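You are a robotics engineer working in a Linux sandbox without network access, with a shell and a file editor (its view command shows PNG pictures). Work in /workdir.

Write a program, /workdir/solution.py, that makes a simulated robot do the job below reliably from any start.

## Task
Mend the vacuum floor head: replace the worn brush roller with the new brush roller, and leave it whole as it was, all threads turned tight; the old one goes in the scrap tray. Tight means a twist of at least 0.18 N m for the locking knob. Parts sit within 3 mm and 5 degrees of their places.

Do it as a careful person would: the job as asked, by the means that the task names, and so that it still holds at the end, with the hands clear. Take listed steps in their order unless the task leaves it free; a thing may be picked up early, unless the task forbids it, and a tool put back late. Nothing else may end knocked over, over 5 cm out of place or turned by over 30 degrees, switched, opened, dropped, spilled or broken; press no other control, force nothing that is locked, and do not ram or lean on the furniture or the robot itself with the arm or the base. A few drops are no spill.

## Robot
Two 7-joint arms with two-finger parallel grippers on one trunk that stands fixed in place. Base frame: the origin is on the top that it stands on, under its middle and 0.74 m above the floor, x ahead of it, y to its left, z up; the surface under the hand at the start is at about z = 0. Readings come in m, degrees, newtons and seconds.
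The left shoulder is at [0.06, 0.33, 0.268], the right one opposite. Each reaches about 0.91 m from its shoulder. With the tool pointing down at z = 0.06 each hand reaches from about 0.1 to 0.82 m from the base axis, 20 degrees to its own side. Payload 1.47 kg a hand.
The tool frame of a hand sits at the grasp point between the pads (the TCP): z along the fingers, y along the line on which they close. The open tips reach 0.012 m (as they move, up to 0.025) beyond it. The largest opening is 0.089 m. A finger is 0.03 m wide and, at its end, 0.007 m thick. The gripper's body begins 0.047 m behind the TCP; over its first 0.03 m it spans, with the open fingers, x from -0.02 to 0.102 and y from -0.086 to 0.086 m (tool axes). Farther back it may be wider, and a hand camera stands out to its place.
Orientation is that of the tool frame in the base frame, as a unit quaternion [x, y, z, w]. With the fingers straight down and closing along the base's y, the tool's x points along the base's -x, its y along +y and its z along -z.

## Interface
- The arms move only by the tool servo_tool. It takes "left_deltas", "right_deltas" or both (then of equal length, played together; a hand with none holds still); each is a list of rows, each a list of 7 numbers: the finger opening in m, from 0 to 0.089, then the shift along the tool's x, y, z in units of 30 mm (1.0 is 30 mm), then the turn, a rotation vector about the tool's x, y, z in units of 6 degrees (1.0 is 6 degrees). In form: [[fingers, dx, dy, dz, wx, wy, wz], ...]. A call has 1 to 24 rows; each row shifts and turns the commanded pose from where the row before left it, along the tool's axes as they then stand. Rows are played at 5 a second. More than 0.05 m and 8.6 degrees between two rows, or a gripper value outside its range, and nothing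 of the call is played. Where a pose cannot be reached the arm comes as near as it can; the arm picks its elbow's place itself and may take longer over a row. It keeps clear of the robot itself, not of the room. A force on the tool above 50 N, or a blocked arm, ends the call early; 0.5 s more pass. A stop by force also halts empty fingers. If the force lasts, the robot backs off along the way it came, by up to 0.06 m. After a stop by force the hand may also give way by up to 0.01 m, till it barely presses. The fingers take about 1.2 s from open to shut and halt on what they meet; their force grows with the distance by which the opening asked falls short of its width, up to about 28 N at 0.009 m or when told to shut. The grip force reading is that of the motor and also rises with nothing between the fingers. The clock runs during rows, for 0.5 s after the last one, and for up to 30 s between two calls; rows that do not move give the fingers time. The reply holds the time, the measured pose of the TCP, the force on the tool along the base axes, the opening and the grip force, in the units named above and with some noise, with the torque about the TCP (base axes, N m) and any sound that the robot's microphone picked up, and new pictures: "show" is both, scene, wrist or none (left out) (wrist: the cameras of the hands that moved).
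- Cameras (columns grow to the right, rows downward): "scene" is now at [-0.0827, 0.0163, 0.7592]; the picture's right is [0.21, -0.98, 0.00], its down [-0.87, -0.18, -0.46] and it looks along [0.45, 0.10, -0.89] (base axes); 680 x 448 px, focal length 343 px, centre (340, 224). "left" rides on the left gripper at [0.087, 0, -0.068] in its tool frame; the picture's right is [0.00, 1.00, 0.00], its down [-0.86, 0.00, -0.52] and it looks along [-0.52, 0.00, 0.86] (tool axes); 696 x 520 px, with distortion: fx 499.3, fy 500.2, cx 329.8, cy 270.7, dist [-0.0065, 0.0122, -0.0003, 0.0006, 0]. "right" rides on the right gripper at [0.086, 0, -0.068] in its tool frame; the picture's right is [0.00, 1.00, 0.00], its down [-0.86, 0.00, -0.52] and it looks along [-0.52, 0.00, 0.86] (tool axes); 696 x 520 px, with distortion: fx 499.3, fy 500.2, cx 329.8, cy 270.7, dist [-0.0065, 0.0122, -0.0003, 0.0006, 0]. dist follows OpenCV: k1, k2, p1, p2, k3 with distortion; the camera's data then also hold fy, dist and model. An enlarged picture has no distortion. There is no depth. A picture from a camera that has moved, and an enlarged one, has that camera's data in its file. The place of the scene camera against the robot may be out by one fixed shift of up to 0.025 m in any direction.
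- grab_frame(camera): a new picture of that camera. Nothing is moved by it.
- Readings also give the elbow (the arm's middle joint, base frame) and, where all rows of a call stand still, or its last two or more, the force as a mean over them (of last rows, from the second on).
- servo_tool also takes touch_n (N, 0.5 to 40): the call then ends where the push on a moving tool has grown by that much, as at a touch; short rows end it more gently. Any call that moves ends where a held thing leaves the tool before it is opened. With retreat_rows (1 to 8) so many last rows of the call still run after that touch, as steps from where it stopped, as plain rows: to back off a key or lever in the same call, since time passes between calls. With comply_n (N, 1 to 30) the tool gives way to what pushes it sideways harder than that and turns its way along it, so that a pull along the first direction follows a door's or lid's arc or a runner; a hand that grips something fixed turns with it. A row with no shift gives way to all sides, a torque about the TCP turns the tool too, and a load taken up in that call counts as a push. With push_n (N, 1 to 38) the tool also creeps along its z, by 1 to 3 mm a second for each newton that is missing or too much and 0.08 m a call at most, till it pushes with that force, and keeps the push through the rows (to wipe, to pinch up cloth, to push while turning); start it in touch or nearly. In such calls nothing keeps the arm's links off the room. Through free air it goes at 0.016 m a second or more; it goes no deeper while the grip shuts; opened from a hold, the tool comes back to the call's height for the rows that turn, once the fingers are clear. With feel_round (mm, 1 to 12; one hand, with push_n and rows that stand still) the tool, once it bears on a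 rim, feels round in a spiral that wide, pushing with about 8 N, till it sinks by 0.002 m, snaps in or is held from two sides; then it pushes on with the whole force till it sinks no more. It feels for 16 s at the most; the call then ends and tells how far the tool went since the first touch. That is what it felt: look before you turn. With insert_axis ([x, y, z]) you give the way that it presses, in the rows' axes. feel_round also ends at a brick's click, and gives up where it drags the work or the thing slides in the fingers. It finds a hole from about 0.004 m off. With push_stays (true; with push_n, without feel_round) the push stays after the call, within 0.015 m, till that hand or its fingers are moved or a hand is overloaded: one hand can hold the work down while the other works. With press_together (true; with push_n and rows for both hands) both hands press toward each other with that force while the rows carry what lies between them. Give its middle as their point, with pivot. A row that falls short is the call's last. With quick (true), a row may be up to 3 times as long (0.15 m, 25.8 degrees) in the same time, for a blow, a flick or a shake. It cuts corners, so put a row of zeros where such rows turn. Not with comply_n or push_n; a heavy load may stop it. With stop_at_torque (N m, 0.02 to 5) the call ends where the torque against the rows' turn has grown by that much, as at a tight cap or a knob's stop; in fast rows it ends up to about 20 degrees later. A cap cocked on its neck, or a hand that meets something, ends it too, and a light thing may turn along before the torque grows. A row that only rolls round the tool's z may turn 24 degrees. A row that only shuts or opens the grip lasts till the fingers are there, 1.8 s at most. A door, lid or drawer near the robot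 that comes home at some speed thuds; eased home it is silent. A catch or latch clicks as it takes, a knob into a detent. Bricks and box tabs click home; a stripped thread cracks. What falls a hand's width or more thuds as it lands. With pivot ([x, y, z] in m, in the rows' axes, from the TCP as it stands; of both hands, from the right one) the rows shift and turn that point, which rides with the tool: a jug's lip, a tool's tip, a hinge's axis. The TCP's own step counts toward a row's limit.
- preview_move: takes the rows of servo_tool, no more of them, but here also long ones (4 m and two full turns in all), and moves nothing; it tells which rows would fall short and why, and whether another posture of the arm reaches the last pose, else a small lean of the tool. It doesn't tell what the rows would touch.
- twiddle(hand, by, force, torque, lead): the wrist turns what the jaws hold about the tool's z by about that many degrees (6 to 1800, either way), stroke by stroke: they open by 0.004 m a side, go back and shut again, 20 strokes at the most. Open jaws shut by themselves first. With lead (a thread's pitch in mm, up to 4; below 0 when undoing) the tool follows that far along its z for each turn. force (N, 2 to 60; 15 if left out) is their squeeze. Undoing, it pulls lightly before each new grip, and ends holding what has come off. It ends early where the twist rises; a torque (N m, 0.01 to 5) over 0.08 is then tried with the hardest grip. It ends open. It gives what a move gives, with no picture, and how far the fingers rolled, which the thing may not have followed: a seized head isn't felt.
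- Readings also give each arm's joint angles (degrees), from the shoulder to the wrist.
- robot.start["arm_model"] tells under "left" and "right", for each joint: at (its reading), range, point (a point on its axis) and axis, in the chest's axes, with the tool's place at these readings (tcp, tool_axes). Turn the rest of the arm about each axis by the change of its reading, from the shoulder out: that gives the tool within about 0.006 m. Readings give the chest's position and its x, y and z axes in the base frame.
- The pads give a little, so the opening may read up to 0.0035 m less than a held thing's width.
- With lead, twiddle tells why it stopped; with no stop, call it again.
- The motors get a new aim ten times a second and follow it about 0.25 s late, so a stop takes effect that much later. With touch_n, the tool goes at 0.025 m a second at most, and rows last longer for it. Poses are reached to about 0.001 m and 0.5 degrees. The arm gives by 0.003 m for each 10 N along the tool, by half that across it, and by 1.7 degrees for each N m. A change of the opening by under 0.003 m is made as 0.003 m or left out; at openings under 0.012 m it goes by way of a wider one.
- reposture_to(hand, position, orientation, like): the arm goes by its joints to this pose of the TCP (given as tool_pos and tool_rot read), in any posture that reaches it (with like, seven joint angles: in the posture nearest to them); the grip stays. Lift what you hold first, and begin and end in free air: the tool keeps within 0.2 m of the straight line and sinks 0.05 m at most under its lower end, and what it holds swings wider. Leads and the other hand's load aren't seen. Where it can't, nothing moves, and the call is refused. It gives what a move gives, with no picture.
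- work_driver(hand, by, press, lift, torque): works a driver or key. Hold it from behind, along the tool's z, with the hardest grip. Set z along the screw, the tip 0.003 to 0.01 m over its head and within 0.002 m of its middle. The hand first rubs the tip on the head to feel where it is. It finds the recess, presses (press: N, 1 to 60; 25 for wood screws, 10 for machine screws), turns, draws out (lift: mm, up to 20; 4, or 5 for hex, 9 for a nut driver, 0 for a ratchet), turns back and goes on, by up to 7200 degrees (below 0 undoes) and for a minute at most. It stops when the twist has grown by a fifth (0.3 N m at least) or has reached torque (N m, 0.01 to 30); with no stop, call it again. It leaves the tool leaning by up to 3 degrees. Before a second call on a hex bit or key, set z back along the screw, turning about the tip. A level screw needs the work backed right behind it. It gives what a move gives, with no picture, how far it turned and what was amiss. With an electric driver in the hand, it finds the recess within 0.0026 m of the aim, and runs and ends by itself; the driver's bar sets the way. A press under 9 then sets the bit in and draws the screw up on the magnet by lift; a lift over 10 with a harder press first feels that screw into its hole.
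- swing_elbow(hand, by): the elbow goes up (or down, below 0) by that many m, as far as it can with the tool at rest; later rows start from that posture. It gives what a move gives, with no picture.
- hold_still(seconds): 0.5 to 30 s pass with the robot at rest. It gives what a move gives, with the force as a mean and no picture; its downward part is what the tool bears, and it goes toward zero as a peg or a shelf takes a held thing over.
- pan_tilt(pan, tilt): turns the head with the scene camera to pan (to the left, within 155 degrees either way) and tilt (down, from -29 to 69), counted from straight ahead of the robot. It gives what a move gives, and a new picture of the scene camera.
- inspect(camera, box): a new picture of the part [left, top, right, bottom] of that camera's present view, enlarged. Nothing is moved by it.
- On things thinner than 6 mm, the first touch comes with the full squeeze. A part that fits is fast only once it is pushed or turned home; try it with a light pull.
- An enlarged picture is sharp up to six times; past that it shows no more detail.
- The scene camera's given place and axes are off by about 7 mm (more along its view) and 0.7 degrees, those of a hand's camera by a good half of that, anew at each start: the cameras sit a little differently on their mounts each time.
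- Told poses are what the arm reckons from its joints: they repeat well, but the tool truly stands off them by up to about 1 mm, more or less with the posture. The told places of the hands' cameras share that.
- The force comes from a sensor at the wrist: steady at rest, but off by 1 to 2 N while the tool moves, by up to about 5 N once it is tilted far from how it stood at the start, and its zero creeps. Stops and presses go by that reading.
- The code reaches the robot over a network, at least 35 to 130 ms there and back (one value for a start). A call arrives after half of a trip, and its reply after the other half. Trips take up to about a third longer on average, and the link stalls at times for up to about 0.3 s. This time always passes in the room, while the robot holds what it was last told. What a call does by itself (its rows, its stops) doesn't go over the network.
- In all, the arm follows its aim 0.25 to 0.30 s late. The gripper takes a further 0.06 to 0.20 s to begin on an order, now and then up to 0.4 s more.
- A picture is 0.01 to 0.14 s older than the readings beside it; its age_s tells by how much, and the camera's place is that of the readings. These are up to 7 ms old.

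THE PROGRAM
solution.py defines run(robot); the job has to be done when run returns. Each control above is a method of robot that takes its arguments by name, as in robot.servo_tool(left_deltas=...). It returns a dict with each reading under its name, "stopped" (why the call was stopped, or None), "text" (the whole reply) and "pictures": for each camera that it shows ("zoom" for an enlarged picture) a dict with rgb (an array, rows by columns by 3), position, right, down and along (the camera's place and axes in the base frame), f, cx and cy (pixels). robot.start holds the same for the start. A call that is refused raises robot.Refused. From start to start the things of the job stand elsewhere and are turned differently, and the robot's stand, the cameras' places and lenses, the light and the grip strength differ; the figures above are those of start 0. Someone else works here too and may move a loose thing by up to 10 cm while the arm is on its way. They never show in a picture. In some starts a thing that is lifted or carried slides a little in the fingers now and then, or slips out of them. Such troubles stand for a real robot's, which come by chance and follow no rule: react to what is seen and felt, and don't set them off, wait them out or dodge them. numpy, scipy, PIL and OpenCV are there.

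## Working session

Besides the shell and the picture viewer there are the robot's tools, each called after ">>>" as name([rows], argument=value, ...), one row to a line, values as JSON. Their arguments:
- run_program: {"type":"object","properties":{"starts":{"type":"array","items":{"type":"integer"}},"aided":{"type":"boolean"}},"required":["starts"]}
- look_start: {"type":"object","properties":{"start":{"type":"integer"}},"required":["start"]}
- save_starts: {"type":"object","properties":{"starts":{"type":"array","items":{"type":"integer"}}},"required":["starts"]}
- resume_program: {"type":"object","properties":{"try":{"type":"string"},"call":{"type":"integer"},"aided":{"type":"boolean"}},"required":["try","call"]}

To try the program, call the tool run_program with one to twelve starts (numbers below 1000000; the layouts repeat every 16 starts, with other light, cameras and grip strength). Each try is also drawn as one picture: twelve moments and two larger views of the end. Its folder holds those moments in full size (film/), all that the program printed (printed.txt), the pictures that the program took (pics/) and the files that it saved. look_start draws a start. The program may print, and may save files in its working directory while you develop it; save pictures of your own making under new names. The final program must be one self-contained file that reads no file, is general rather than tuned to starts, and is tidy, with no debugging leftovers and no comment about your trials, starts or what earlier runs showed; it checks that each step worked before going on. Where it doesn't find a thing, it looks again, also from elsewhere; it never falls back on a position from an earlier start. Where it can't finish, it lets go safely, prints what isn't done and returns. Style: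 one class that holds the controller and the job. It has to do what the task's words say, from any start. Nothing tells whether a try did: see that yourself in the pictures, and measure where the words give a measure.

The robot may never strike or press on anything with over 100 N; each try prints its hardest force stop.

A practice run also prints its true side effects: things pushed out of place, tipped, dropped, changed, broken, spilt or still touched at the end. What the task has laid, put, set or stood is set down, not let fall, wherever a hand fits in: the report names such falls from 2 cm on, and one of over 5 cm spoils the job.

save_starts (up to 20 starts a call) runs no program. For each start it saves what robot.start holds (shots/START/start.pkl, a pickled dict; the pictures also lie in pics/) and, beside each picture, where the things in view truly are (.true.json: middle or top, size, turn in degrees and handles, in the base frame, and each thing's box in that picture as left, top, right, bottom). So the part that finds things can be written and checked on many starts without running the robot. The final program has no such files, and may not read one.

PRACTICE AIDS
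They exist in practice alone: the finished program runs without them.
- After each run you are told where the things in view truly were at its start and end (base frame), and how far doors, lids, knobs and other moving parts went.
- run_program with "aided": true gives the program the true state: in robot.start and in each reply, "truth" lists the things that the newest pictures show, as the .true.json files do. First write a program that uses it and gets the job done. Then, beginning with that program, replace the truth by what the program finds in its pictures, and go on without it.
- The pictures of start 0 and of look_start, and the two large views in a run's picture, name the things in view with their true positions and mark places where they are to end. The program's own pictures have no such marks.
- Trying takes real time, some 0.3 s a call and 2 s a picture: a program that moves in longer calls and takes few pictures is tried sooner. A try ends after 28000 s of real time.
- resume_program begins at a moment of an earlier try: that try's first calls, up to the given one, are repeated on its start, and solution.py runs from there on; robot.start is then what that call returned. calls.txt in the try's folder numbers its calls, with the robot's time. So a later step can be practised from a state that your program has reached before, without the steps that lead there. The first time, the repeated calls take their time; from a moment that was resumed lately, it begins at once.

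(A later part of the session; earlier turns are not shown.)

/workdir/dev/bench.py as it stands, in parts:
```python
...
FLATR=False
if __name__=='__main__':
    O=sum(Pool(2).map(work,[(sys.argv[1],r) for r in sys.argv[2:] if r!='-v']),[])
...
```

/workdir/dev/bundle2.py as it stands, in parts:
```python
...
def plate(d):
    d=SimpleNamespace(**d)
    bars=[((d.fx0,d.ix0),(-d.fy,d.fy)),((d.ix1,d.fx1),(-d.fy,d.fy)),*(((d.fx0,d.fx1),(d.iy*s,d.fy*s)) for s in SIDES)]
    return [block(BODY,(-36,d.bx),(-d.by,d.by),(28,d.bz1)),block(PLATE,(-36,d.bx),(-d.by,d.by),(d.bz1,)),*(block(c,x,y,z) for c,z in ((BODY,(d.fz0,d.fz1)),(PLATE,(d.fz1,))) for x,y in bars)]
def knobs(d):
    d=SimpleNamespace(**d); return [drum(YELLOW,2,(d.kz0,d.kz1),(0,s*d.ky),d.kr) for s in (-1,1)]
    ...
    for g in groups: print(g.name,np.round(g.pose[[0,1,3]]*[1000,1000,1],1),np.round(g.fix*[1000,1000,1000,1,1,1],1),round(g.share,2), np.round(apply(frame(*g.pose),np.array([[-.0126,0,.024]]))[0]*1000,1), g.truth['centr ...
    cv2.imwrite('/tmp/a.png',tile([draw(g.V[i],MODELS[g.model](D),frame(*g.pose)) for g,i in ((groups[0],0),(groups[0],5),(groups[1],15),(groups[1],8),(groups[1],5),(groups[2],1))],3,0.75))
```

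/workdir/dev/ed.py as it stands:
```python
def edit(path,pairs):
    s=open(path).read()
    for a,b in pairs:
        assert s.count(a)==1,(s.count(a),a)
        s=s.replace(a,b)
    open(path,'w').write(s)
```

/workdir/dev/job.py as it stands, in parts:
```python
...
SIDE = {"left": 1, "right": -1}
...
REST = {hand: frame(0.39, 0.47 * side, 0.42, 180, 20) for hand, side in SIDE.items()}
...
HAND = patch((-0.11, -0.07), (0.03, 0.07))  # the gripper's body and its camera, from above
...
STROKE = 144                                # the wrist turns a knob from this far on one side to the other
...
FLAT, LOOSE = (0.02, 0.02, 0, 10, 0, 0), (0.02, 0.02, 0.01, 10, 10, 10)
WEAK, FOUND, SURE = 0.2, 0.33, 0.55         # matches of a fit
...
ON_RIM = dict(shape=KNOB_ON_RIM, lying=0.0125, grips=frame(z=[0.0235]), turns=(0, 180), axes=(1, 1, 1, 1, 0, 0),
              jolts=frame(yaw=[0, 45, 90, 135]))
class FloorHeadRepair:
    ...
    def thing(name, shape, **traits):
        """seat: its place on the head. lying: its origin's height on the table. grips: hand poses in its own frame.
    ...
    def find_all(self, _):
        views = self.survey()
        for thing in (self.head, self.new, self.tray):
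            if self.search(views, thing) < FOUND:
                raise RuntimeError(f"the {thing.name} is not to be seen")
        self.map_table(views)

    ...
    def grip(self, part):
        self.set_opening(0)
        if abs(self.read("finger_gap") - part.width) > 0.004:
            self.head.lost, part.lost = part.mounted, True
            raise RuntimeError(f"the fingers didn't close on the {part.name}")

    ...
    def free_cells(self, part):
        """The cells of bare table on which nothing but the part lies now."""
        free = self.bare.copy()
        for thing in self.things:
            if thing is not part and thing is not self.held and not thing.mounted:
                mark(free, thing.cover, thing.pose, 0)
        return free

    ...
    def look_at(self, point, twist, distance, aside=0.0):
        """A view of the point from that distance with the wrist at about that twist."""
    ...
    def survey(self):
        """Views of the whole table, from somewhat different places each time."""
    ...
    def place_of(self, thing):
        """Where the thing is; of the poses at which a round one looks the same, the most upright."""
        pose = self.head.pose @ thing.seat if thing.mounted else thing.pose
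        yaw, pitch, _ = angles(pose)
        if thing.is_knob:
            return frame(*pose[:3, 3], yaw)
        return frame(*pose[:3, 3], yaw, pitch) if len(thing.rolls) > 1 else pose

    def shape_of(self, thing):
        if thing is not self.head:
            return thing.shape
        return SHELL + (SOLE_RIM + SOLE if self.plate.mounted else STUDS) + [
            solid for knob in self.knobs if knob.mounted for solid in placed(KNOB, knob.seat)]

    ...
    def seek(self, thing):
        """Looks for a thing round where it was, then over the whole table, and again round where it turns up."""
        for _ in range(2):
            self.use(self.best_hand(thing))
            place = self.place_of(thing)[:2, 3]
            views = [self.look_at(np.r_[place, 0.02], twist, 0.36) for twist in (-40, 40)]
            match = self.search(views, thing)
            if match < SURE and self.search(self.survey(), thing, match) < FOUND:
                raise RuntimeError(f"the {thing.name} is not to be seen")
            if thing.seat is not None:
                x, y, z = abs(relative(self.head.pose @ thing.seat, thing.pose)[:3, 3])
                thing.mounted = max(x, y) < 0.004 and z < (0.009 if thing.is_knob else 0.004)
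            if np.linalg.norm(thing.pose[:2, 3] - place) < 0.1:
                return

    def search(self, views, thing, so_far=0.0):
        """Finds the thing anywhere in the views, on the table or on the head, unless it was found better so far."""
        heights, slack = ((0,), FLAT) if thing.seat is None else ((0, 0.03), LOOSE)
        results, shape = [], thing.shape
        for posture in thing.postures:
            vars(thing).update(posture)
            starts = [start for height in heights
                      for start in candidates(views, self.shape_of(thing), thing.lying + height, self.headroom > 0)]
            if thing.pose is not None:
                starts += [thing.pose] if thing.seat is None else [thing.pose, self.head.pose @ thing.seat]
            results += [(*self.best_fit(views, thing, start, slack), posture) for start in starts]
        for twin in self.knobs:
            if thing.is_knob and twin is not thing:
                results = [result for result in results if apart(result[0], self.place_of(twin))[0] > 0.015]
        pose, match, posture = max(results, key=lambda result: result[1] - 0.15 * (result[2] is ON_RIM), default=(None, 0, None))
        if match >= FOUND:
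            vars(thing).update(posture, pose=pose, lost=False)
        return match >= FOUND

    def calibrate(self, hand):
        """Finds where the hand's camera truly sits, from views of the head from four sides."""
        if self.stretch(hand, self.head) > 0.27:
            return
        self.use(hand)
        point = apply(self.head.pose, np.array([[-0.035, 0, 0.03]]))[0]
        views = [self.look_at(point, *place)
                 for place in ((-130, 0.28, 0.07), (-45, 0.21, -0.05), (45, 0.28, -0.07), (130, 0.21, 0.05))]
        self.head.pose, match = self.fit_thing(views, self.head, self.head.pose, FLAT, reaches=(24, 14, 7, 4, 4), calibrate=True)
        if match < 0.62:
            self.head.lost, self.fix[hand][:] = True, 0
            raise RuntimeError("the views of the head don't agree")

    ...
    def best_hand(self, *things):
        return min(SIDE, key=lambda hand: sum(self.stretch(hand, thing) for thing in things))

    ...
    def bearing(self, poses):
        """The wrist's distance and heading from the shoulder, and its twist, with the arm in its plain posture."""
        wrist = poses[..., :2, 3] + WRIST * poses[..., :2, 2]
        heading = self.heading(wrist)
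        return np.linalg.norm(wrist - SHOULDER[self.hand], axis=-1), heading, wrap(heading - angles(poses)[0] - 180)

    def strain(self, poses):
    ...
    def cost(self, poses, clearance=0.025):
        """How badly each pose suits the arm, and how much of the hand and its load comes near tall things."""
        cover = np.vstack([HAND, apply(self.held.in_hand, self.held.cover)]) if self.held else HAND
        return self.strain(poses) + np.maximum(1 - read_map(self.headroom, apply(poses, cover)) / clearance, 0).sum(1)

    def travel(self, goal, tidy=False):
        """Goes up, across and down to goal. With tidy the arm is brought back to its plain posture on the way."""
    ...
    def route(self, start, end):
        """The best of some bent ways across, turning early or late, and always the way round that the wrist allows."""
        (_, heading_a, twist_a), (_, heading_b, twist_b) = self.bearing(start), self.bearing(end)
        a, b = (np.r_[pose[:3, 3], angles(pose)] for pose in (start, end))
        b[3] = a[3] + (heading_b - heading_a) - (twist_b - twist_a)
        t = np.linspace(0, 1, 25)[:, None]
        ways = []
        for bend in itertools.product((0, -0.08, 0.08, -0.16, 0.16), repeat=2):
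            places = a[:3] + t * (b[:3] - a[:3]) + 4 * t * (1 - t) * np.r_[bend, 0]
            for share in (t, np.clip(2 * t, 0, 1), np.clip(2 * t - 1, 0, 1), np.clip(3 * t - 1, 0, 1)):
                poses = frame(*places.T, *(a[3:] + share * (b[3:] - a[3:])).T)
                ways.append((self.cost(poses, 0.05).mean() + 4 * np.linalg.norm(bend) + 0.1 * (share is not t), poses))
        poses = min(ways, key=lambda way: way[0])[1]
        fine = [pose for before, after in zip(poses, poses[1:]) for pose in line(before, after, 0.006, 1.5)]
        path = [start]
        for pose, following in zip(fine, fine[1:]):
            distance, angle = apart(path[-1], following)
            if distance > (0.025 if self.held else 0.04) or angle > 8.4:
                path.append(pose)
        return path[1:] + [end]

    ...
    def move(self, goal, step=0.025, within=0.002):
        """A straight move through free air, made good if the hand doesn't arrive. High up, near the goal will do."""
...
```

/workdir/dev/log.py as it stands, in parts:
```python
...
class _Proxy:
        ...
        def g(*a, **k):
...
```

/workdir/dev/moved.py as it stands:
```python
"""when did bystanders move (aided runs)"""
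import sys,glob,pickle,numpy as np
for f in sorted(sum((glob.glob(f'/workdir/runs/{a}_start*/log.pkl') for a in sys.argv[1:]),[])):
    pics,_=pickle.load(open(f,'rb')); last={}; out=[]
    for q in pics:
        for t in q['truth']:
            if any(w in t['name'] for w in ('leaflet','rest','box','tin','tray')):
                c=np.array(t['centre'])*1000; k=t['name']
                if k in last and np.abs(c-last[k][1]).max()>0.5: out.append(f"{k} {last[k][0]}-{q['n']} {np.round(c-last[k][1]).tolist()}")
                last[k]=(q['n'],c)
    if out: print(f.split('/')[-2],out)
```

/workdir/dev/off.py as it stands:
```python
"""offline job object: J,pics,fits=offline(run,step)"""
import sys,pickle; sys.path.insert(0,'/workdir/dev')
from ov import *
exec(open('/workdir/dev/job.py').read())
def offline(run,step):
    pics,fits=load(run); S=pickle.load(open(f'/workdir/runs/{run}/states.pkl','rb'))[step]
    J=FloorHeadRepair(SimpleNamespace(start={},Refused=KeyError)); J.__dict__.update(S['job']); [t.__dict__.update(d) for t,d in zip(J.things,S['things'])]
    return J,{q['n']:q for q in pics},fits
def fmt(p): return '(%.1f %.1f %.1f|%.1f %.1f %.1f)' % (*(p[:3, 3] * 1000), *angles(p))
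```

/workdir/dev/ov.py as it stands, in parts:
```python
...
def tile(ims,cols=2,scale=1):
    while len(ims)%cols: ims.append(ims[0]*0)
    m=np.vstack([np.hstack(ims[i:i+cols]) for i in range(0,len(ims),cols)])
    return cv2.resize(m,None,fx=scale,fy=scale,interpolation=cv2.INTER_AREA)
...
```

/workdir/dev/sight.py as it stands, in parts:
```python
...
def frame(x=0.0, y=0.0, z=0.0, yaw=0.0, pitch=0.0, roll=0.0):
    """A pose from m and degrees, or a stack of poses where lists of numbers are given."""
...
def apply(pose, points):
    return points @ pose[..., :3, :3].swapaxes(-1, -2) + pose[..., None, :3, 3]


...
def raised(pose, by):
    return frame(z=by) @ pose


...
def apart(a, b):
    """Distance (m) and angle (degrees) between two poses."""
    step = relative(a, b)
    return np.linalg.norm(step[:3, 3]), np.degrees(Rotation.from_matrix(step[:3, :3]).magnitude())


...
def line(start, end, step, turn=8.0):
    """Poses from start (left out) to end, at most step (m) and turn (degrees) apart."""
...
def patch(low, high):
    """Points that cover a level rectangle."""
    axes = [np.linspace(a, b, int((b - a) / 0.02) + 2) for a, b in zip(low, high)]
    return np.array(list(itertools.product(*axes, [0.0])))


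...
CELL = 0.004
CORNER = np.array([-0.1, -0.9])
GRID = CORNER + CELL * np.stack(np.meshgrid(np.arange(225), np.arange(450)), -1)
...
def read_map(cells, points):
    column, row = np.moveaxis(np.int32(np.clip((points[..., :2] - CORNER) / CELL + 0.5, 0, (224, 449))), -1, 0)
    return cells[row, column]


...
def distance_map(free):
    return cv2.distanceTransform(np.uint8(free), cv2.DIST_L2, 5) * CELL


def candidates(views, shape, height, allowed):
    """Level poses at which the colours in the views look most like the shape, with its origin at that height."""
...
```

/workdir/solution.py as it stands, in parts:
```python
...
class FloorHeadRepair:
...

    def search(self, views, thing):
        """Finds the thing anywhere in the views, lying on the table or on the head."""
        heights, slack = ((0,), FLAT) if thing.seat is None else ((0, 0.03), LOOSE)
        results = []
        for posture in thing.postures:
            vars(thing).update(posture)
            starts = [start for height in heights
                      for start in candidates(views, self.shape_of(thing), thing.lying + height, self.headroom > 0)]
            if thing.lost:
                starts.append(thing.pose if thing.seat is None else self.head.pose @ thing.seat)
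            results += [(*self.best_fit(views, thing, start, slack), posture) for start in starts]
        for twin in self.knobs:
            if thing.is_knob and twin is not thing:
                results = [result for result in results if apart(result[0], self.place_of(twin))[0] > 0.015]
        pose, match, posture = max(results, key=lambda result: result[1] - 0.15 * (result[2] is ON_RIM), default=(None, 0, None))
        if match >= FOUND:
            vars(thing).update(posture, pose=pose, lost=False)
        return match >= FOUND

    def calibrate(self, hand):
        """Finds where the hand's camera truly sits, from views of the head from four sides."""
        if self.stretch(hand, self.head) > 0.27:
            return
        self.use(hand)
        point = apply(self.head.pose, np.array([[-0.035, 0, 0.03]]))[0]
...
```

```bash
cd /workdir && cat > /tmp/e2.py <<'E'
exec(open('/workdir/dev/ed.py').read())
s=open('/workdir/dev/job.py').read()
a=s.index('    def search(self, views, thing, so_far'); b=s.index('    def calibrate(self, hand)')
s=s[:a]+'''    def search(self, views, thing):
        """The ways in which the thing may lie anywhere in the views, on the table or on the head, with their matches."""
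        heights, slack = ((0,), FLAT) if thing.seat is None else ((0, 0.03), LOOSE)
        twins = [self.place_of(twin) for twin in self.knobs if thing.is_knob and twin is not thing]
        finds = [(0.0, {})]
        for posture in thing.postures:
            vars(thing).update(posture)
            starts = [start for height in heights
                      for start in candidates(views, self.shape_of(thing), thing.lying + height, self.headroom > 0)]
            if thing.lost:
                starts += [thing.pose] if thing.seat is None else [thing.pose, self.head.pose @ thing.seat]
            for pose, match in (self.best_fit(views, thing, start, slack) for start in starts):
                if all(apart(pose, twin)[0] > 0.015 for twin in twins):
                    finds.append((match - 0.15 * (posture is ON_RIM), dict(posture, pose=pose)))
        return finds

    @staticmethod
    def settle(thing, finds):
        match, traits = max(finds, key=lambda find: find[0])
        if match < FOUND:
            raise RuntimeError(f"the {thing.name} is not to be seen")
        vars(thing).update(traits)

'''+s[b:]
open('/workdir/dev/job.py','w').write(s)
edit('/workdir/dev/job.py',[
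('''            if self.search(views, thing) < FOUND:
                raise RuntimeError(f"the {thing.name} is not to be seen")
''','''            self.settle(thing, self.search(views, thing))
'''),
('''        for _ in range(2):
            self.use(self.best_hand(thing))
            place = self.place_of(thing)[:2, 3]
            views = [self.look_at(np.r_[place, 0.02], twist, 0.36) for twist in (-40, 40)]
            match = self.search(views, thing)
            if match < SURE and self.search(self.survey(), thing, match) < FOUND:
                raise RuntimeError(f"the {thing.name} is not to be seen")
''','''        thing.pose, thing.lost = self.place_of(thing), True
        for _ in range(2):
            self.use(self.best_hand(thing))
            place = thing.pose[:2, 3]
            finds = self.search([self.look_at(np.r_[place, 0.02], twist, 0.36) for twist in (-40, 40)], thing)
            if all(match < SURE for match, _ in finds):
                finds += self.search(self.survey(), thing)
            self.settle(thing, finds)
'''),
('''            if np.linalg.norm(thing.pose[:2, 3] - place) < 0.1:
                return
''','''            if np.linalg.norm(thing.pose[:2, 3] - place) < 0.1:
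                break
        thing.lost = False
'''),
])
E
python3 /tmp/e2.py; grep -n "def seek" -A20 dev/job.py
cat > dev/plan.py <<'E'
"""dry run of the planning on logged maps: python3 dev/plan.py RUN..  (min map clearance of hand+load, true clearance)"""
exec(open('/workdir/dev/off.py').read())
import glob,os,io,contextlib
class Dry(FloorHeadRepair):
    def follow(s,poses,**o):
        for p in poses:
            for q in line(s.aim,p,0.01,3):
                if q[2,3]<0.21 and s.hand:
                    load=apply(s.held.in_hand,s.held.cover) if s.held else HAND
                    d=read_map(s.headroom,apply(q,load)).min(); dh=read_map(s.headroom,apply(q,HAND)).min()
                    s.rec.append((d,dh,float(s.strain(q[None])[0]),s.step,s.hand,s.held.name if s.held else '',q))
            s.aim=p
        return False
    def read(s,n): return {'finger_gap':0.03}.get(n,np.zeros(7))
    def pose(s): return s.aim if s.aim is not None and s._h==s.hand else REST[s.hand]
    def use(s,h):
        if h==s.hand: return
        if s.hand: s.travel(REST[s.hand])
        s.hand=s._h=h; s.aim=REST[h] if h else None
    def reposture(s,p): s.aim=p
    def look(s): pass
    def track(s,t,*a): t.lost=False
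    def track_held(s,v): return True
    def best_fit(s,v,t,start,slack): return start,1
    def grip(s,p): pass
    def unscrew(s,k): s.aim=s.aim@frame(yaw=2*STROKE)
    def lower(s,g,guard,beyond=0): s.move(raised(g,guard)); s.move(g); return 0
    def is_threaded(s): return True
    def turn(s,*a): return True
    def bear(s,*a): pass
    def twist(s): return 0
    def twist_tight(s): return True
def dry(run,jitter=None):
    SS=pickle.load(open(f'/workdir/runs/{run}/states.pkl','rb')); S=SS[3]
    J=Dry(SimpleNamespace(start={},Refused=KeyError)); J.__dict__.update(S['job']); [t.__dict__.update(d) for t,d in zip(J.things,S['things'])]
    J.hand=J._h=None; J.rec=[]; out=[]
    steps=[(J.take_off,J.knobs[0]),(J.take_off,J.knobs[1]),(J.take_off,J.plate),(J.scrap,J.worn),(J.seat_roller,J.new),(J.seat_plate,J.plate),(J.screw_on,J.knobs[0]),(J.screw_on,J.knobs[1])]
    for i,(f,t) in enumerate(steps):
        J.step=i+3
        try: f(t)
        except RuntimeError as e: out.append(f'step{i+3} {e}'); break
        if i==2: out.append(J.hand[0]+fmt(J.plate.pose))
    return J,out
if __name__=='__main__':
    for run in sys.argv[1:]:
        J,out=dry(run); R=J.rec
        a=min(R,key=lambda r:r[0]); b=min(R,key=lambda r:r[1]); c=max(R,key=lambda r:r[2])
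        print(run[4:],'load %d s%d'%(a[0]*1000,a[3]),fmt(a[6]),'| hand %d s%d'%(b[1]*1000,b[3]),'| strain %.0f s%d'%(c[2],c[3]),*out)
E
python3 dev/plan.py 032_start{32,33,34,35,36,38,40,41,42,43,46,47} 030_start{21,23,28,29}
```

```text
562:    def seek(self, thing):
563-        """Looks for a thing round where it was, then over the whole table, and again round where it turns up."""
564-        thing.pose, thing.lost = self.place_of(thing), True
565-        for _ in range(2):
566-            self.use(self.best_hand(thing))
567-            place = thing.pose[:2, 3]
568-            finds = self.search([self.look_at(np.r_[place, 0.02], twist, 0.36) for twist in (-40, 40)], thing)
569-            if all(match < SURE for match, _ in finds):
570-                finds += self.search(self.survey(), thing)
571-            self.settle(thing, finds)
572-            if thing.seat is not None:
573-                x, y, z = abs(relative(self.head.pose @ thing.seat, thing.pose)[:3, 3])
574-                thing.mounted = max(x, y) < 0.004 and z < (0.009 if thing.is_knob else 0.004)
575-            if np.linalg.norm(thing.pose[:2, 3] - place) < 0.1:
576-                break
577-        thing.lost = False
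578-
579-    def search(self, views, thing):
580-        """The ways in which the thing may lie anywhere in the views, on the table or on the head, with their matches."""
581-        heights, slack = ((0,), FLAT) if thing.seat is None else ((0, 0.03), LOOSE)
582-        twins = [self.place_of(twin) for twin in self.knobs if thing.is_knob and twin is not thing]
start32 load 0 s7 (390.9 455.5 200.6|-147.4 0.9 0.0) | hand 0 s7 | strain 5 s3 l(284.0 492.0 -28.0|-60.0 0.0 0.0)
start33 load 20 s5 (415.3 93.8 190.0|171.5 0.0 0.0) | hand 19 s7 | strain 5 s3 l(316.0 -164.0 -28.0|-90.0 0.0 0.0)
start34 load 0 s7 (444.2 -243.4 199.6|180.0 0.0 0.0) | hand 0 s7 | strain 13 s7 r(316.0 -180.0 -28.0|-75.0 0.0 0.0)
start35 load 0 s7 (274.8 439.6 42.4|169.5 -0.2 0.0) | hand 0 s8 | strain 5 s3 r(444.0 -180.0 -28.0|-105.0 0.0 0.0)
start36 load 8 s9 (289.6 -426.6 190.0|75.0 0.0 0.0) | hand 0 s9 | strain 5 s4 l(332.0 -164.0 -28.0|-90.0 0.0 0.0)
start38 load 0 s5 (200.8 100.0 65.0|-155.5 0.0 0.0) | hand 0 s4 | strain 14 s10 r(300.0 -100.0 -28.0|90.0 0.0 0.0)
start40 load 0 s3 (308.1 -434.1 196.7|30.1 1.2 -0.0) | hand 0 s3 | strain 6 s4 r(444.0 76.0 -28.0|180.0 0.0 0.0)
start41 load 0 s5 (255.8 93.6 100.0|158.2 0.0 0.0) | hand 0 s3 | strain 12 s6 r(364.0 -84.0 -28.0|90.0 0.0 0.0)
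start42 load 0 s4 (280.9 -435.1 172.4|39.5 0.0 0.0) | hand 0 s3 | strain 17 s6 r(252.0 -116.0 -28.0|90.0 0.0 0.0)
start43 load 0 s6 (452.5 -261.6 41.5|-179.6 0.0 0.0) | hand 0 s6 | strain 5 s4 l(268.0 540.0 -28.0|-75.0 0.0 0.0)
start46 load 0 s7 (182.2 445.2 39.0|170.8 0.3 16.0) | hand 0 s8 | strain 5 s9 r(428.0 -180.0 -28.0|-105.0 0.0 0.0)
start47 load 0 s5 (223.2 76.7 65.0|-174.3 0.0 0.0) | hand 0 s3 | strain 10 s6 r(396.0 -180.0 -28.0|-90.0 0.0 0.0)
start21 load 0 s5 (360.1 -123.5 100.0|-46.4 0.0 0.0) | hand 0 s3 | strain 19 s7 r(332.0 -68.0 -28.0|180.0 0.0 0.0)
start23 load 0 s5 (441.2 -291.2 100.0|155.1 0.0 0.0) | hand 0 s5 | strain 12 s8 r(524.0 -436.0 -28.0|-30.0 0.0 0.0)
start28 load 0 s6 (184.1 120.4 202.8|80.7 0.0 0.0) | hand 0 s6 | strain 17 s10 r(316.0 -100.0 -28.0|75.0 0.0 0.0)
start29 load 0 s5 (251.2 54.7 65.0|143.6 0.0 0.0) | hand 0 s3 | strain 5 s3 l(300.0 476.0 -28.0|-30.0 0.0 0.0)
```

```bash
cd /workdir && python3 - <<'E'
exec(open('/workdir/dev/off.py').read())
for run in ['032_start%d'%i for i in (32,33,34,35,36,38,40,41,42,43,46,47)]+['030_start%d'%i for i in (21,23,28,29)]:
    pics,fits=load(run); T={}
    for q in pics[:14]:
        for t in q['truth']: T.setdefault(t['name'],t)
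    print(run,int(run.split('start')[1])%16,[(n[-7:],t['centre'][:2],t.get('yaw')) + ((t['size'],) if run.endswith('32') else ()) for n,t in T.items() if not any(w in n for w in('roller','knob','plate','head','tray','rest'))])
E
```

```text
032_start32 0 [('leaflet', [0.655, 0.117], -90.0, [0.42, 0.193, 0.265]), ('tin lid', [0.41, -0.42], -90.0, [0.074, 0.074, 0.002]), ('ers box', [0.43, 0.64], -78.0, [0.1, 0.055, 0.14]), ('wax tin', [0.41, -0.42], -90.0, [0.072, 0.072, 0.025])]
032_start33 1 [('ers box', [0.43, 0.64], -78.0), ('leaflet', [0.66, 0.199], -91.0), ('tin lid', [0.41, -0.42], -90.0), ('wax tin', [0.41, -0.42], -90.0)]
032_start34 2 [('ers box', [0.43, 0.64], -78.0), ('tin lid', [0.41, -0.42], -90.0), ('wax tin', [0.41, -0.42], -90.0), ('leaflet', [0.61, 0.039], -86.0)]
032_start35 3 [('ers box', [0.38, 0.64], -78.0), ('leaflet', [0.622, 0.147], -90.0), ('tin lid', [0.36, -0.42], -90.0), ('wax tin', [0.36, -0.42], -90.0)]
032_start36 4 [('leaflet', [0.632, 0.208], -100.0), ('tin lid', [0.41, -0.42], -90.0), ('wax tin', [0.41, -0.42], -90.0), ('ers box', [0.43, 0.64], -78.0)]
032_start38 6 [('ers box', [0.33, 0.64], -78.0), ('tin lid', [0.31, -0.42], -90.0), ('wax tin', [0.31, -0.42], -90.0), ('leaflet', [0.574, 0.087], -89.0)]
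032_start40 8 [('leaflet', [0.585, -0.307], -91.0), ('ers box', [0.38, 0.29], -78.0)]
032_start41 9 [('ers box', [0.43, 0.64], -78.0), ('tin lid', [0.41, -0.42], -90.0), ('wax tin', [0.41, -0.42], -90.0), ('leaflet', [0.628, 0.155], -90.0)]
032_start42 10 [('ers box', [0.38, 0.59], -78.0), ('tin lid', [0.36, -0.47], -90.0), ('wax tin', [0.36, -0.47], -90.0), ('leaflet', [0.484, -0.032], -89.0)]
032_start43 11 [('leaflet', [0.577, 0.02], -90.0), ('ers box', [0.43, 0.64], -78.0), ('tin lid', [0.41, -0.42], -90.0), ('wax tin', [0.41, -0.42], -90.0)]
032_start46 14 [('leaflet', [0.519, 0.176], -90.0), ('tin lid', [0.31, -0.42], -90.0), ('ers box', [0.33, 0.64], -78.0), ('wax tin', [0.31, -0.42], -90.0)]
032_start47 15 [('leaflet', [0.519, 0.218], -90.0), ('ers box', [0.33, 0.64], -78.0), ('tin lid', [0.31, -0.42], -90.0), ('wax tin', [0.31, -0.42], -90.0)]
030_start21 5 [('leaflet', [0.579, 0.104], -92.0), ('tin lid', [0.36, -0.42], -90.0), ('wax tin', [0.36, -0.42], -90.0), ('ers box', [0.38, 0.64], -78.0)]
030_start23 7 [('ers box', [0.33, 0.64], -78.0), ('leaflet', [0.56, 0.085], -87.0), ('tin lid', [0.31, -0.42], -90.0), ('wax tin', [0.31, -0.42], -90.0)]
030_start28 12 [('ers box', [0.43, 0.74], -78.0), ('leaflet', [0.627, 0.239], -83.0), ('tin lid', [0.41, -0.32], -90.0), ('wax tin', [0.41, -0.32], -90.0)]
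030_start29 13 [('ers box', [0.43, 0.64], -78.0), ('tin lid', [0.41, -0.42], -90.0), ('leaflet', [0.557, 0.028], -94.0), ('wax tin', [0.41, -0.42], -90.0)]
```

```bash
cd /workdir && python3 - <<'E'
exec(open('/workdir/dev/ed.py').read())
s=open('dev/plan.py').read()
a=s.index("                if q[2,3]<0.21 and s.hand:"); b=s.index("            s.aim=p\n")
s=s[:a]+'''                pts=apply(q,np.vstack([BODYPTS]+([apply(s.held.in_hand,s.held.cover+(0,0,z)) for z in np.percentile(np.vstack([c for _,c in s.held.shape])[:,2],[0,100])] if s.held else [])))
                s.rec.append((*true_gap(s.tall,pts),float(s.strain(q[None])[0]),s.step,s.hand,s.held.name if s.held else '',q))
'''+s[b:]
s=s.replace("class Dry(",'''BODYPTS=np.vstack([patch((-0.102,-0.04),(0.02,0.04))+(0,0,0.05),patch((-0.02,-0.07),(0.02,0.07))+(0,0,0.05),patch((-0.015,-0.04),(0.015,0.04))+(0,0,-0.02)])
def true_gap(tall,pts):
    out=[]
    for name in ('box','leaflet'):
        t=tall[name]; p=apply(np.linalg.inv(frame(*t['centre'],t['yaw'])),pts); h=np.array(t['size'])/2
        d=np.linalg.norm(np.maximum(abs(p)-h,0),axis=1)
        if name=='leaflet': d=np.maximum(d,(-h[1]+(p[:,2]+h[2])*0.35-p[:,1])*0.94)
        out.append(d.min())
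    return out
class Dry(''')
s=s.replace("    J.hand=J._h=None;","""    J.tall={w:t for q in pickle.load(open(f'/workdir/runs/{run}/log.pkl','rb'))[0][:14] for t in q['truth'] for w in ('box','leaflet') if w in t['name']}
    J.hand=J._h=None;""")
s=s.replace("""print(run[4:],'load %d s%d'%(a[0]*1000,a[3]),fmt(a[6]),'| hand %d s%d'%(b[1]*1000,b[3]),""","""print(int(run[9:])%16,'box %d s%d'%(a[0]*1000,a[3]),'| leaf %d s%d'%(b[1]*1000,b[3]),""")
open('dev/plan.py','w').write(s)
E
echo '032_start32 032_start33 032_start34 032_start35 032_start36 030_start21 032_start38 030_start23 032_start40 032_start41 032_start42 032_start43 030_start28 030_start29 032_start46 032_start47' > dev/layouts.txt; time python3 dev/plan.py $(cat dev/layouts.txt)
```

```text
0 box 30 s5 | leaf 68 s10 | strain 5 s3 l(284.0 492.0 -28.0|-60.0 0.0 0.0)
1 box 104 s4 | leaf 56 s4 | strain 5 s3 l(316.0 -164.0 -28.0|-90.0 0.0 0.0)
2 box 29 s7 | leaf 36 s7 | strain 13 s7 r(316.0 -180.0 -28.0|-75.0 0.0 0.0)
3 box 76 s7 | leaf 24 s5 | strain 5 s3 r(444.0 -180.0 -28.0|-105.0 0.0 0.0)
4 box 99 s7 | leaf 60 s6 | strain 5 s4 l(332.0 -164.0 -28.0|-90.0 0.0 0.0)
5 box 218 s7 | leaf 0 s5 | strain 19 s7 r(332.0 -68.0 -28.0|180.0 0.0 0.0)
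6 box 68 s7 | leaf 46 s5 | strain 14 s10 r(300.0 -100.0 -28.0|90.0 0.0 0.0)
7 box 44 s7 | leaf 5 s8 | strain 12 s8 r(524.0 -436.0 -28.0|-30.0 0.0 0.0)
8 box 46 s5 | leaf 20 s8 | strain 6 s4 r(444.0 76.0 -28.0|180.0 0.0 0.0)
9 box 0 s7 | leaf 0 s7 | strain 12 s6 r(364.0 -84.0 -28.0|90.0 0.0 0.0)
10 box 53 s7 | leaf 0 s6 | strain 17 s6 r(252.0 -116.0 -28.0|90.0 0.0 0.0)
11 box 0 s5 | leaf 17 s7 | strain 6 s7 l(268.0 540.0 -28.0|-75.0 0.0 0.0)
12 box 70 s7 | leaf 43 s7 | strain 17 s10 r(316.0 -100.0 -28.0|75.0 0.0 0.0)
13 box 26 s5 | leaf 21 s7 | strain 6 s7 l(300.0 476.0 -28.0|-30.0 0.0 0.0)
14 box 77 s7 | leaf 22 s8 | strain 5 s9 r(428.0 -180.0 -28.0|-105.0 0.0 0.0)
15 box 37 s7 | leaf 33 s5 | strain 10 s6 r(396.0 -180.0 -28.0|-90.0 0.0 0.0)
real	0m49.399s
user	0m46.083s
sys	0m3.456s
```

```bash
cd /workdir && cat > /tmp/t12.py <<'E'
__name__='x'; exec(open('/workdir/dev/plan.py').read())
ims=[]
for run,step in [(a.split(':')[0],int(a.split(':')[1])) for a in sys.argv[1:]]:
    J,out=dry(run); R=[r for r in J.rec if r[3]==step]
    im=np.uint8(np.dstack([J.bare*200,np.minimum(J.headroom/0.025,1)*120,J.bare*0])); im=cv2.resize(im,None,fx=2,fy=2,interpolation=0)
    px=lambda p: cv2.convexHull(np.int32(2*(p[:,:2]-CORNER)/CELL))
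    for t in J.tall.values():
        h=np.array(t['size'])/2; cv2.polylines(im,[px(apply(frame(*t['centre'],t['yaw']),patch(-h[:2],h[:2])))],True,(0,255,255))
    w=min(R,key=lambda r:min(r[:2])); print(run,w[:6],fmt(w[6]))
    for r in R[::6]+[w]:
        th=[t for t in J.things if t.name==r[5]]
        if r is w or th: cv2.polylines(im,[px(apply(r[6],apply(th[0].in_hand,th[0].cover) if th else HAND))],True,(255,255,255) if r is w else (0,0,255))
    cv2.polylines(im,[px(apply(w[6],HAND))],True,(255,255,255))
    ims.append(np.ascontiguousarray(im[::-1,::-1].transpose(1,0,2)[50:400,40:780]))
cv2.imwrite('/tmp/a.png',tile(ims,2))
E
python3 /tmp/t12.py 030_start21:5 032_start41:7 032_start42:6 030_start23:8 032_start43:7 032_start40:8
```

```text
030_start21 (np.float64(0.6094256050040161), np.float64(0.0), 0.0, 5, 'right', 'sole plate') (360.6 -125.7 100.0|-48.8 0.0 0.0)
032_start41 (np.float64(0.0), np.float64(0.14538072371914135), 2.948083461217814, 7, 'left', '') (419.5 517.2 84.0|-16.7 0.0 0.0)
032_start42 (np.float64(0.7775276885849518), np.float64(0.0), 0.0, 6, 'right', 'worn brush roller') (463.1 -307.4 120.0|-179.8 0.0 0.0)
030_start23 (np.float64(0.6598761871797892), np.float64(0.005399290299714615), 2.5011577187116965, 8, 'right', 'sole plate') (413.7 -226.7 113.9|-30.0 0.0 0.0)
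032_start43 (np.float64(0.771956671291283), np.float64(0.01796863257265946), 0.0, 7, 'right', '') (450.8 -248.8 197.2|-179.6 0.0 0.0)
032_start40 (np.float64(0.052643856802467665), np.float64(0.020597308422856925), 0.4310868395143514, 8, 'right', 'sole plate') (435.5 69.0 103.2|-13.4 0.0 0.0)
```

View /tmp/a.png

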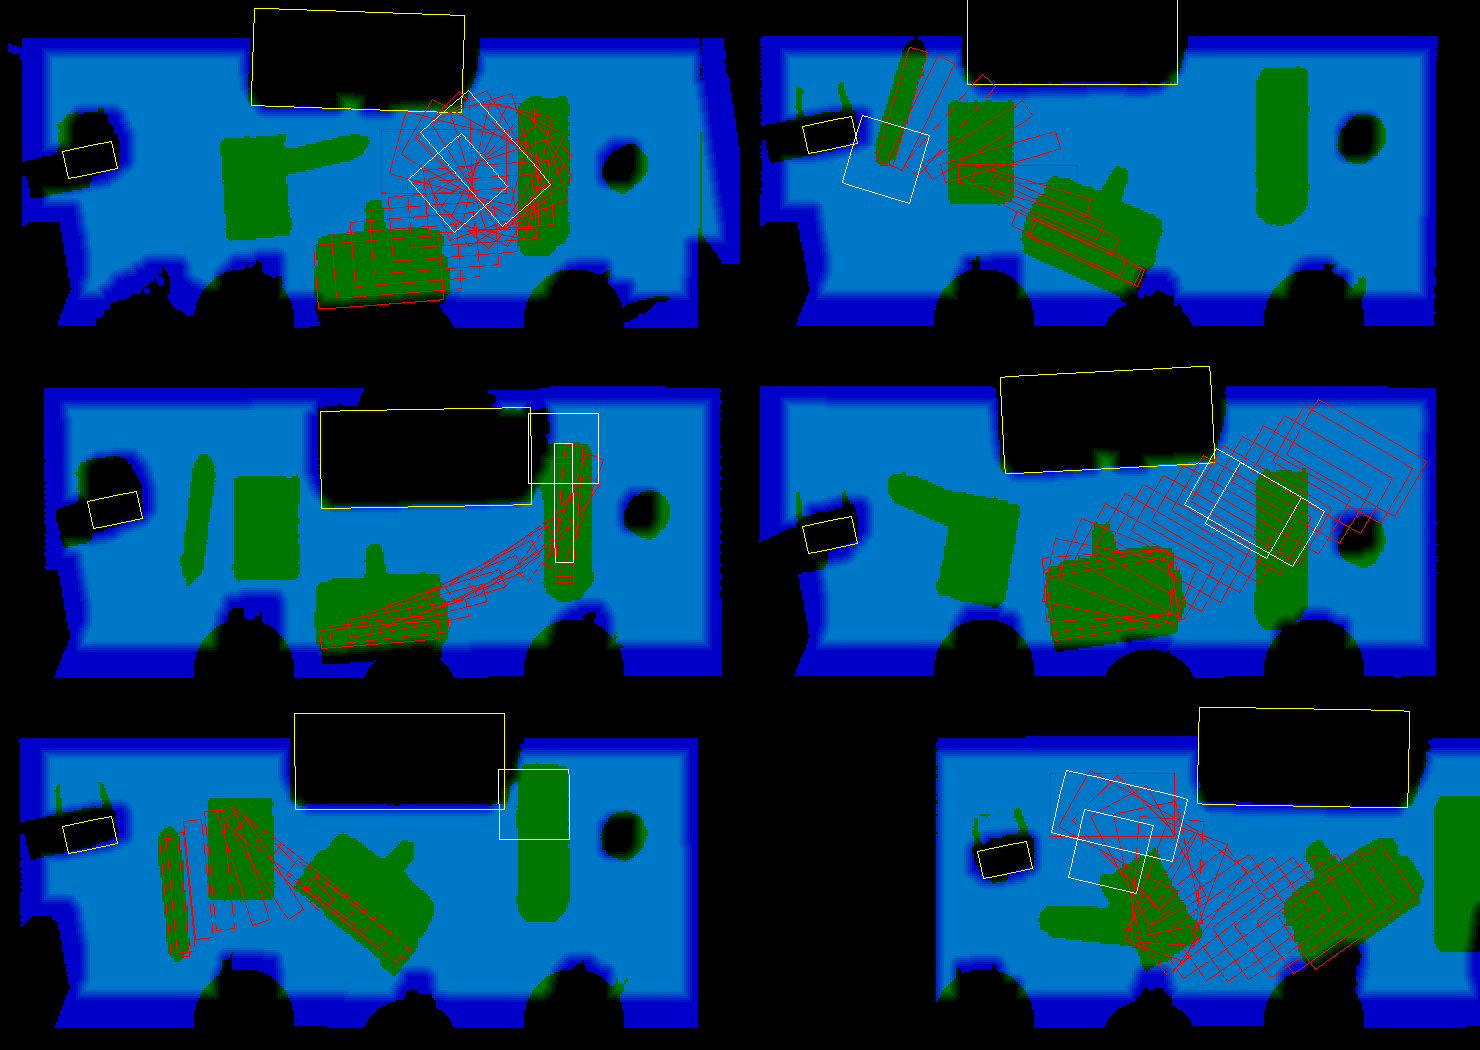

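```bash
cd /workdir; for r in 027 030 032; do python3 dev/moved.py $r | cut -c1-200; done
```

```text
027_start5 ['scrap tray 264-270 [0.0, -1.0, 0.0]']
030_start28 ['leaflet 298-348 [0.0, -1.0, 0.0]']
030_start30 ['leaflet 204-209 [1.0, 1.0, 0.0]']
032_start34 ['scrap tray 235-245 [1.0, 0.0, 0.0]']
032_start40 ['brush rest 258-268 [-2.0, 0.0, 0.0]']
032_start43 ['motor filters box 219-263 [-17.0, 60.0, 0.0]']
```

```bash
cd /workdir && python3 - <<'E'
exec(open('/workdir/dev/ed.py').read())
edit('dev/job.py',[
('''        return self.strain(poses) + np.maximum(1 - read_map(self.headroom, apply(poses, cover)) / clearance, 0).sum(1)
''','''        nearness = np.maximum(1 - read_map(self.headroom, apply(poses, cover)) / clearance, 0)
        return self.strain(poses) + nearness.sum(1) + 30 * nearness.max(1) ** 2
'''),
('''itertools.product((0, -0.08, 0.08, -0.16, 0.16), repeat=2)''','''itertools.product((0, -0.04, 0.04, -0.09, 0.09, -0.16, 0.16), repeat=2)'''),
])
E
time python3 dev/plan.py $(cat dev/layouts.txt)
```

```text
0 box 23 s7 | leaf 68 s10 | strain 9 s7 l(284.0 492.0 -28.0|-60.0 0.0 0.0)
1 box 97 s7 | leaf 56 s4 | strain 5 s3 l(316.0 -164.0 -28.0|-90.0 0.0 0.0)
2 box 29 s7 | leaf 43 s6 | strain 13 s7 r(316.0 -180.0 -28.0|-75.0 0.0 0.0)
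3 box 68 s7 | leaf 24 s5 | strain 5 s3 l(444.0 -180.0 -28.0|-105.0 0.0 0.0)
4 box 99 s7 | leaf 68 s5 | strain 7 s4 l(332.0 -164.0 -28.0|-90.0 0.0 0.0)
5 box 218 s7 | leaf 25 s5 | strain 19 s7 r(332.0 -68.0 -28.0|180.0 0.0 0.0)
6 box 67 s7 | leaf 54 s7 | strain 13 s4 r(300.0 -100.0 -28.0|90.0 0.0 0.0)
7 box 82 s7 | leaf 12 s8 | strain 12 s8 r(524.0 -436.0 -28.0|-30.0 0.0 0.0)
8 box 46 s5 | leaf 15 s5 | strain 6 s4 r(444.0 76.0 -28.0|180.0 0.0 0.0)
9 box 0 s7 | leaf 0 s7 | strain 13 s6 r(364.0 -84.0 -28.0|90.0 0.0 0.0)
10 box 53 s7 | leaf 0 s6 | strain 17 s6 r(252.0 -116.0 -28.0|90.0 0.0 0.0)
11 box 0 s5 | leaf 6 s5 | strain 15 s6 l(252.0 524.0 -28.0|-90.0 0.0 0.0)
12 box 54 s7 | leaf 46 s7 | strain 20 s10 r(316.0 -100.0 -28.0|75.0 0.0 0.0)
13 box 22 s5 | leaf 40 s6 | strain 15 s6 l(300.0 476.0 -28.0|-30.0 0.0 0.0)
14 box 56 s7 | leaf 30 s5 | strain 13 s9 r(428.0 -180.0 -28.0|-105.0 0.0 0.0)
15 box 39 s7 | leaf 29 s5 | strain 10 s6 r(396.0 -180.0 -28.0|-90.0 0.0 0.0)
real	1m9.115s
user	1m3.308s
sys	0m4.746s
```

```bash
cd /workdir && cat > /tmp/t13.py <<'E'
exec(open('/workdir/dev/off.py').read())
run=sys.argv[1]
J,Q,fits=offline(run,3); J.aim=frame(yaw=180); plate=J.plate
free=J.free_cells(plate); room=distance_map(free); cells=GRID[::2,::2][room[::2,::2]>0.01]
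poses=np.vstack([frame(*cells.T,0,yaw) for yaw in range(0,360,10)])
margin,head=(read_map(d,apply(poses,plate.cover)).min(1) for d in (room,J.headroom))
ok=margin>0.003; poses,margin,head=poses[ok],margin[ok],head[ok]
for h in SIDE:
    J.hand=h; g=poses@plate.grips[0]; st=J.strain(g); d=np.linalg.norm(g[:,:2,3]-J.head.pose[:2,3],axis=1)
    c=st+10*d+150*np.maximum(0.025-margin,0)+80*np.maximum(0.06-head,0)
    for _ in range(4):
        i=c.argmin(); print(h,fmt(poses[i]),'c%.1f strain %.1f margin %d head %d'%(c[i],st[i],margin[i]*1000,head[i]*1000),np.round(J.bearing(g[i]),2)); c[np.linalg.norm(poses[:,:2,3]-poses[i,:2,3],axis=1)<0.1]=1e3
E
python3 /tmp/t13.py 032_start43; python3 /tmp/t13.py 030_start23
```

```text
left (268.0 540.0 0.0|-80.0 0.0 0.0) c8.2 strain 0.0 margin 24 head 19 [  0.3   47.13 -52.87]
left (228.0 636.0 0.0|110.0 0.0 0.0) c11.9 strain 1.7 margin 25 head 4 [  0.34  59.72 129.72]
left (84.0 556.0 0.0|170.0 0.0 0.0) c14.2 strain 0.9 margin 4 head 0 [ 0.23 80.91 90.91]
left (140.0 204.0 0.0|140.0 0.0 0.0) c22.6 strain 12.8 margin 5 head 0 [  0.16 -56.3  -16.3 ]
right (300.0 -404.0 0.0|50.0 0.0 0.0) c12.7 strain 0.0 margin 4 head 0 [  0.25 -19.7  110.3 ]
right (508.0 -444.0 0.0|180.0 0.0 0.0) c13.4 strain 0.0 margin 4 head 0 [  0.47 -13.92 -13.92]
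right (236.0 -500.0 0.0|-120.0 0.0 0.0) c13.6 strain 0.1 margin 4 head 0 [   0.24  -41.25 -101.25]
right (188.0 -412.0 0.0|150.0 0.0 0.0) c24.7 strain 11.8 margin 4 head 0 [  0.16 -32.45  -2.45]
left (292.0 -76.0 0.0|100.0 0.0 0.0) c4.9 strain 0.0 margin 4 head 69 [  0.48 -60.74  19.26]
left (492.0 452.0 0.0|180.0 0.0 0.0) c9.5 strain 0.0 margin 21 head 4 [ 0.46 15.36 15.36]
left (228.0 484.0 0.0|-110.0 0.0 0.0) c10.1 strain 0.2 margin 14 head 8 [  0.24  43.84 -26.16]
left (492.0 564.0 0.0|180.0 0.0 0.0) c10.6 strain 0.0 margin 20 head 4 [ 0.5  27.79 27.79]
right (284.0 -188.0 0.0|-90.0 0.0 0.0) c5.8 strain 0.0 margin 4 head 61 [  0.27  34.51 -55.49]
right (300.0 -76.0 0.0|100.0 0.0 0.0) c5.9 strain 1.0 margin 4 head 61 [  0.34  45.01 125.01]
right (500.0 -300.0 0.0|180.0 0.0 0.0) c10.2 strain 0.0 margin 20 head 0 [0.45 3.8  3.8 ]
right (492.0 -420.0 0.0|180.0 0.0 0.0) c11.4 strain 0.0 margin 16 head 4 [  0.45 -11.46 -11.46]
```

```bash
cd /workdir && python3 /tmp/t12.py 032_start43:5 030_start23:8 032_start40:5 032_start41:7
```

```text
032_start43 (np.float64(0.00042734615278815224), np.float64(0.21593854210460683), 0.9131303882677186, 5, 'left', 'sole plate') (290.9 487.7 100.0|90.0 0.0 0.0)
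030_start23 (np.float64(0.6794024424948063), np.float64(0.012345103644604283), 4.9678097587107874, 8, 'right', 'sole plate') (416.4 -244.2 112.5|-23.0 0.0 0.0)
032_start40 (np.float64(0.1199040824276514), np.float64(0.015428343706706343), 0.0, 5, 'right', 'sole plate') (378.6 14.2 100.0|-88.5 0.0 0.0)
032_start41 (np.float64(0.0), np.float64(0.14538072371914135), 2.948083461217814, 7, 'left', '') (419.5 517.2 84.0|-16.7 0.0 0.0)
```

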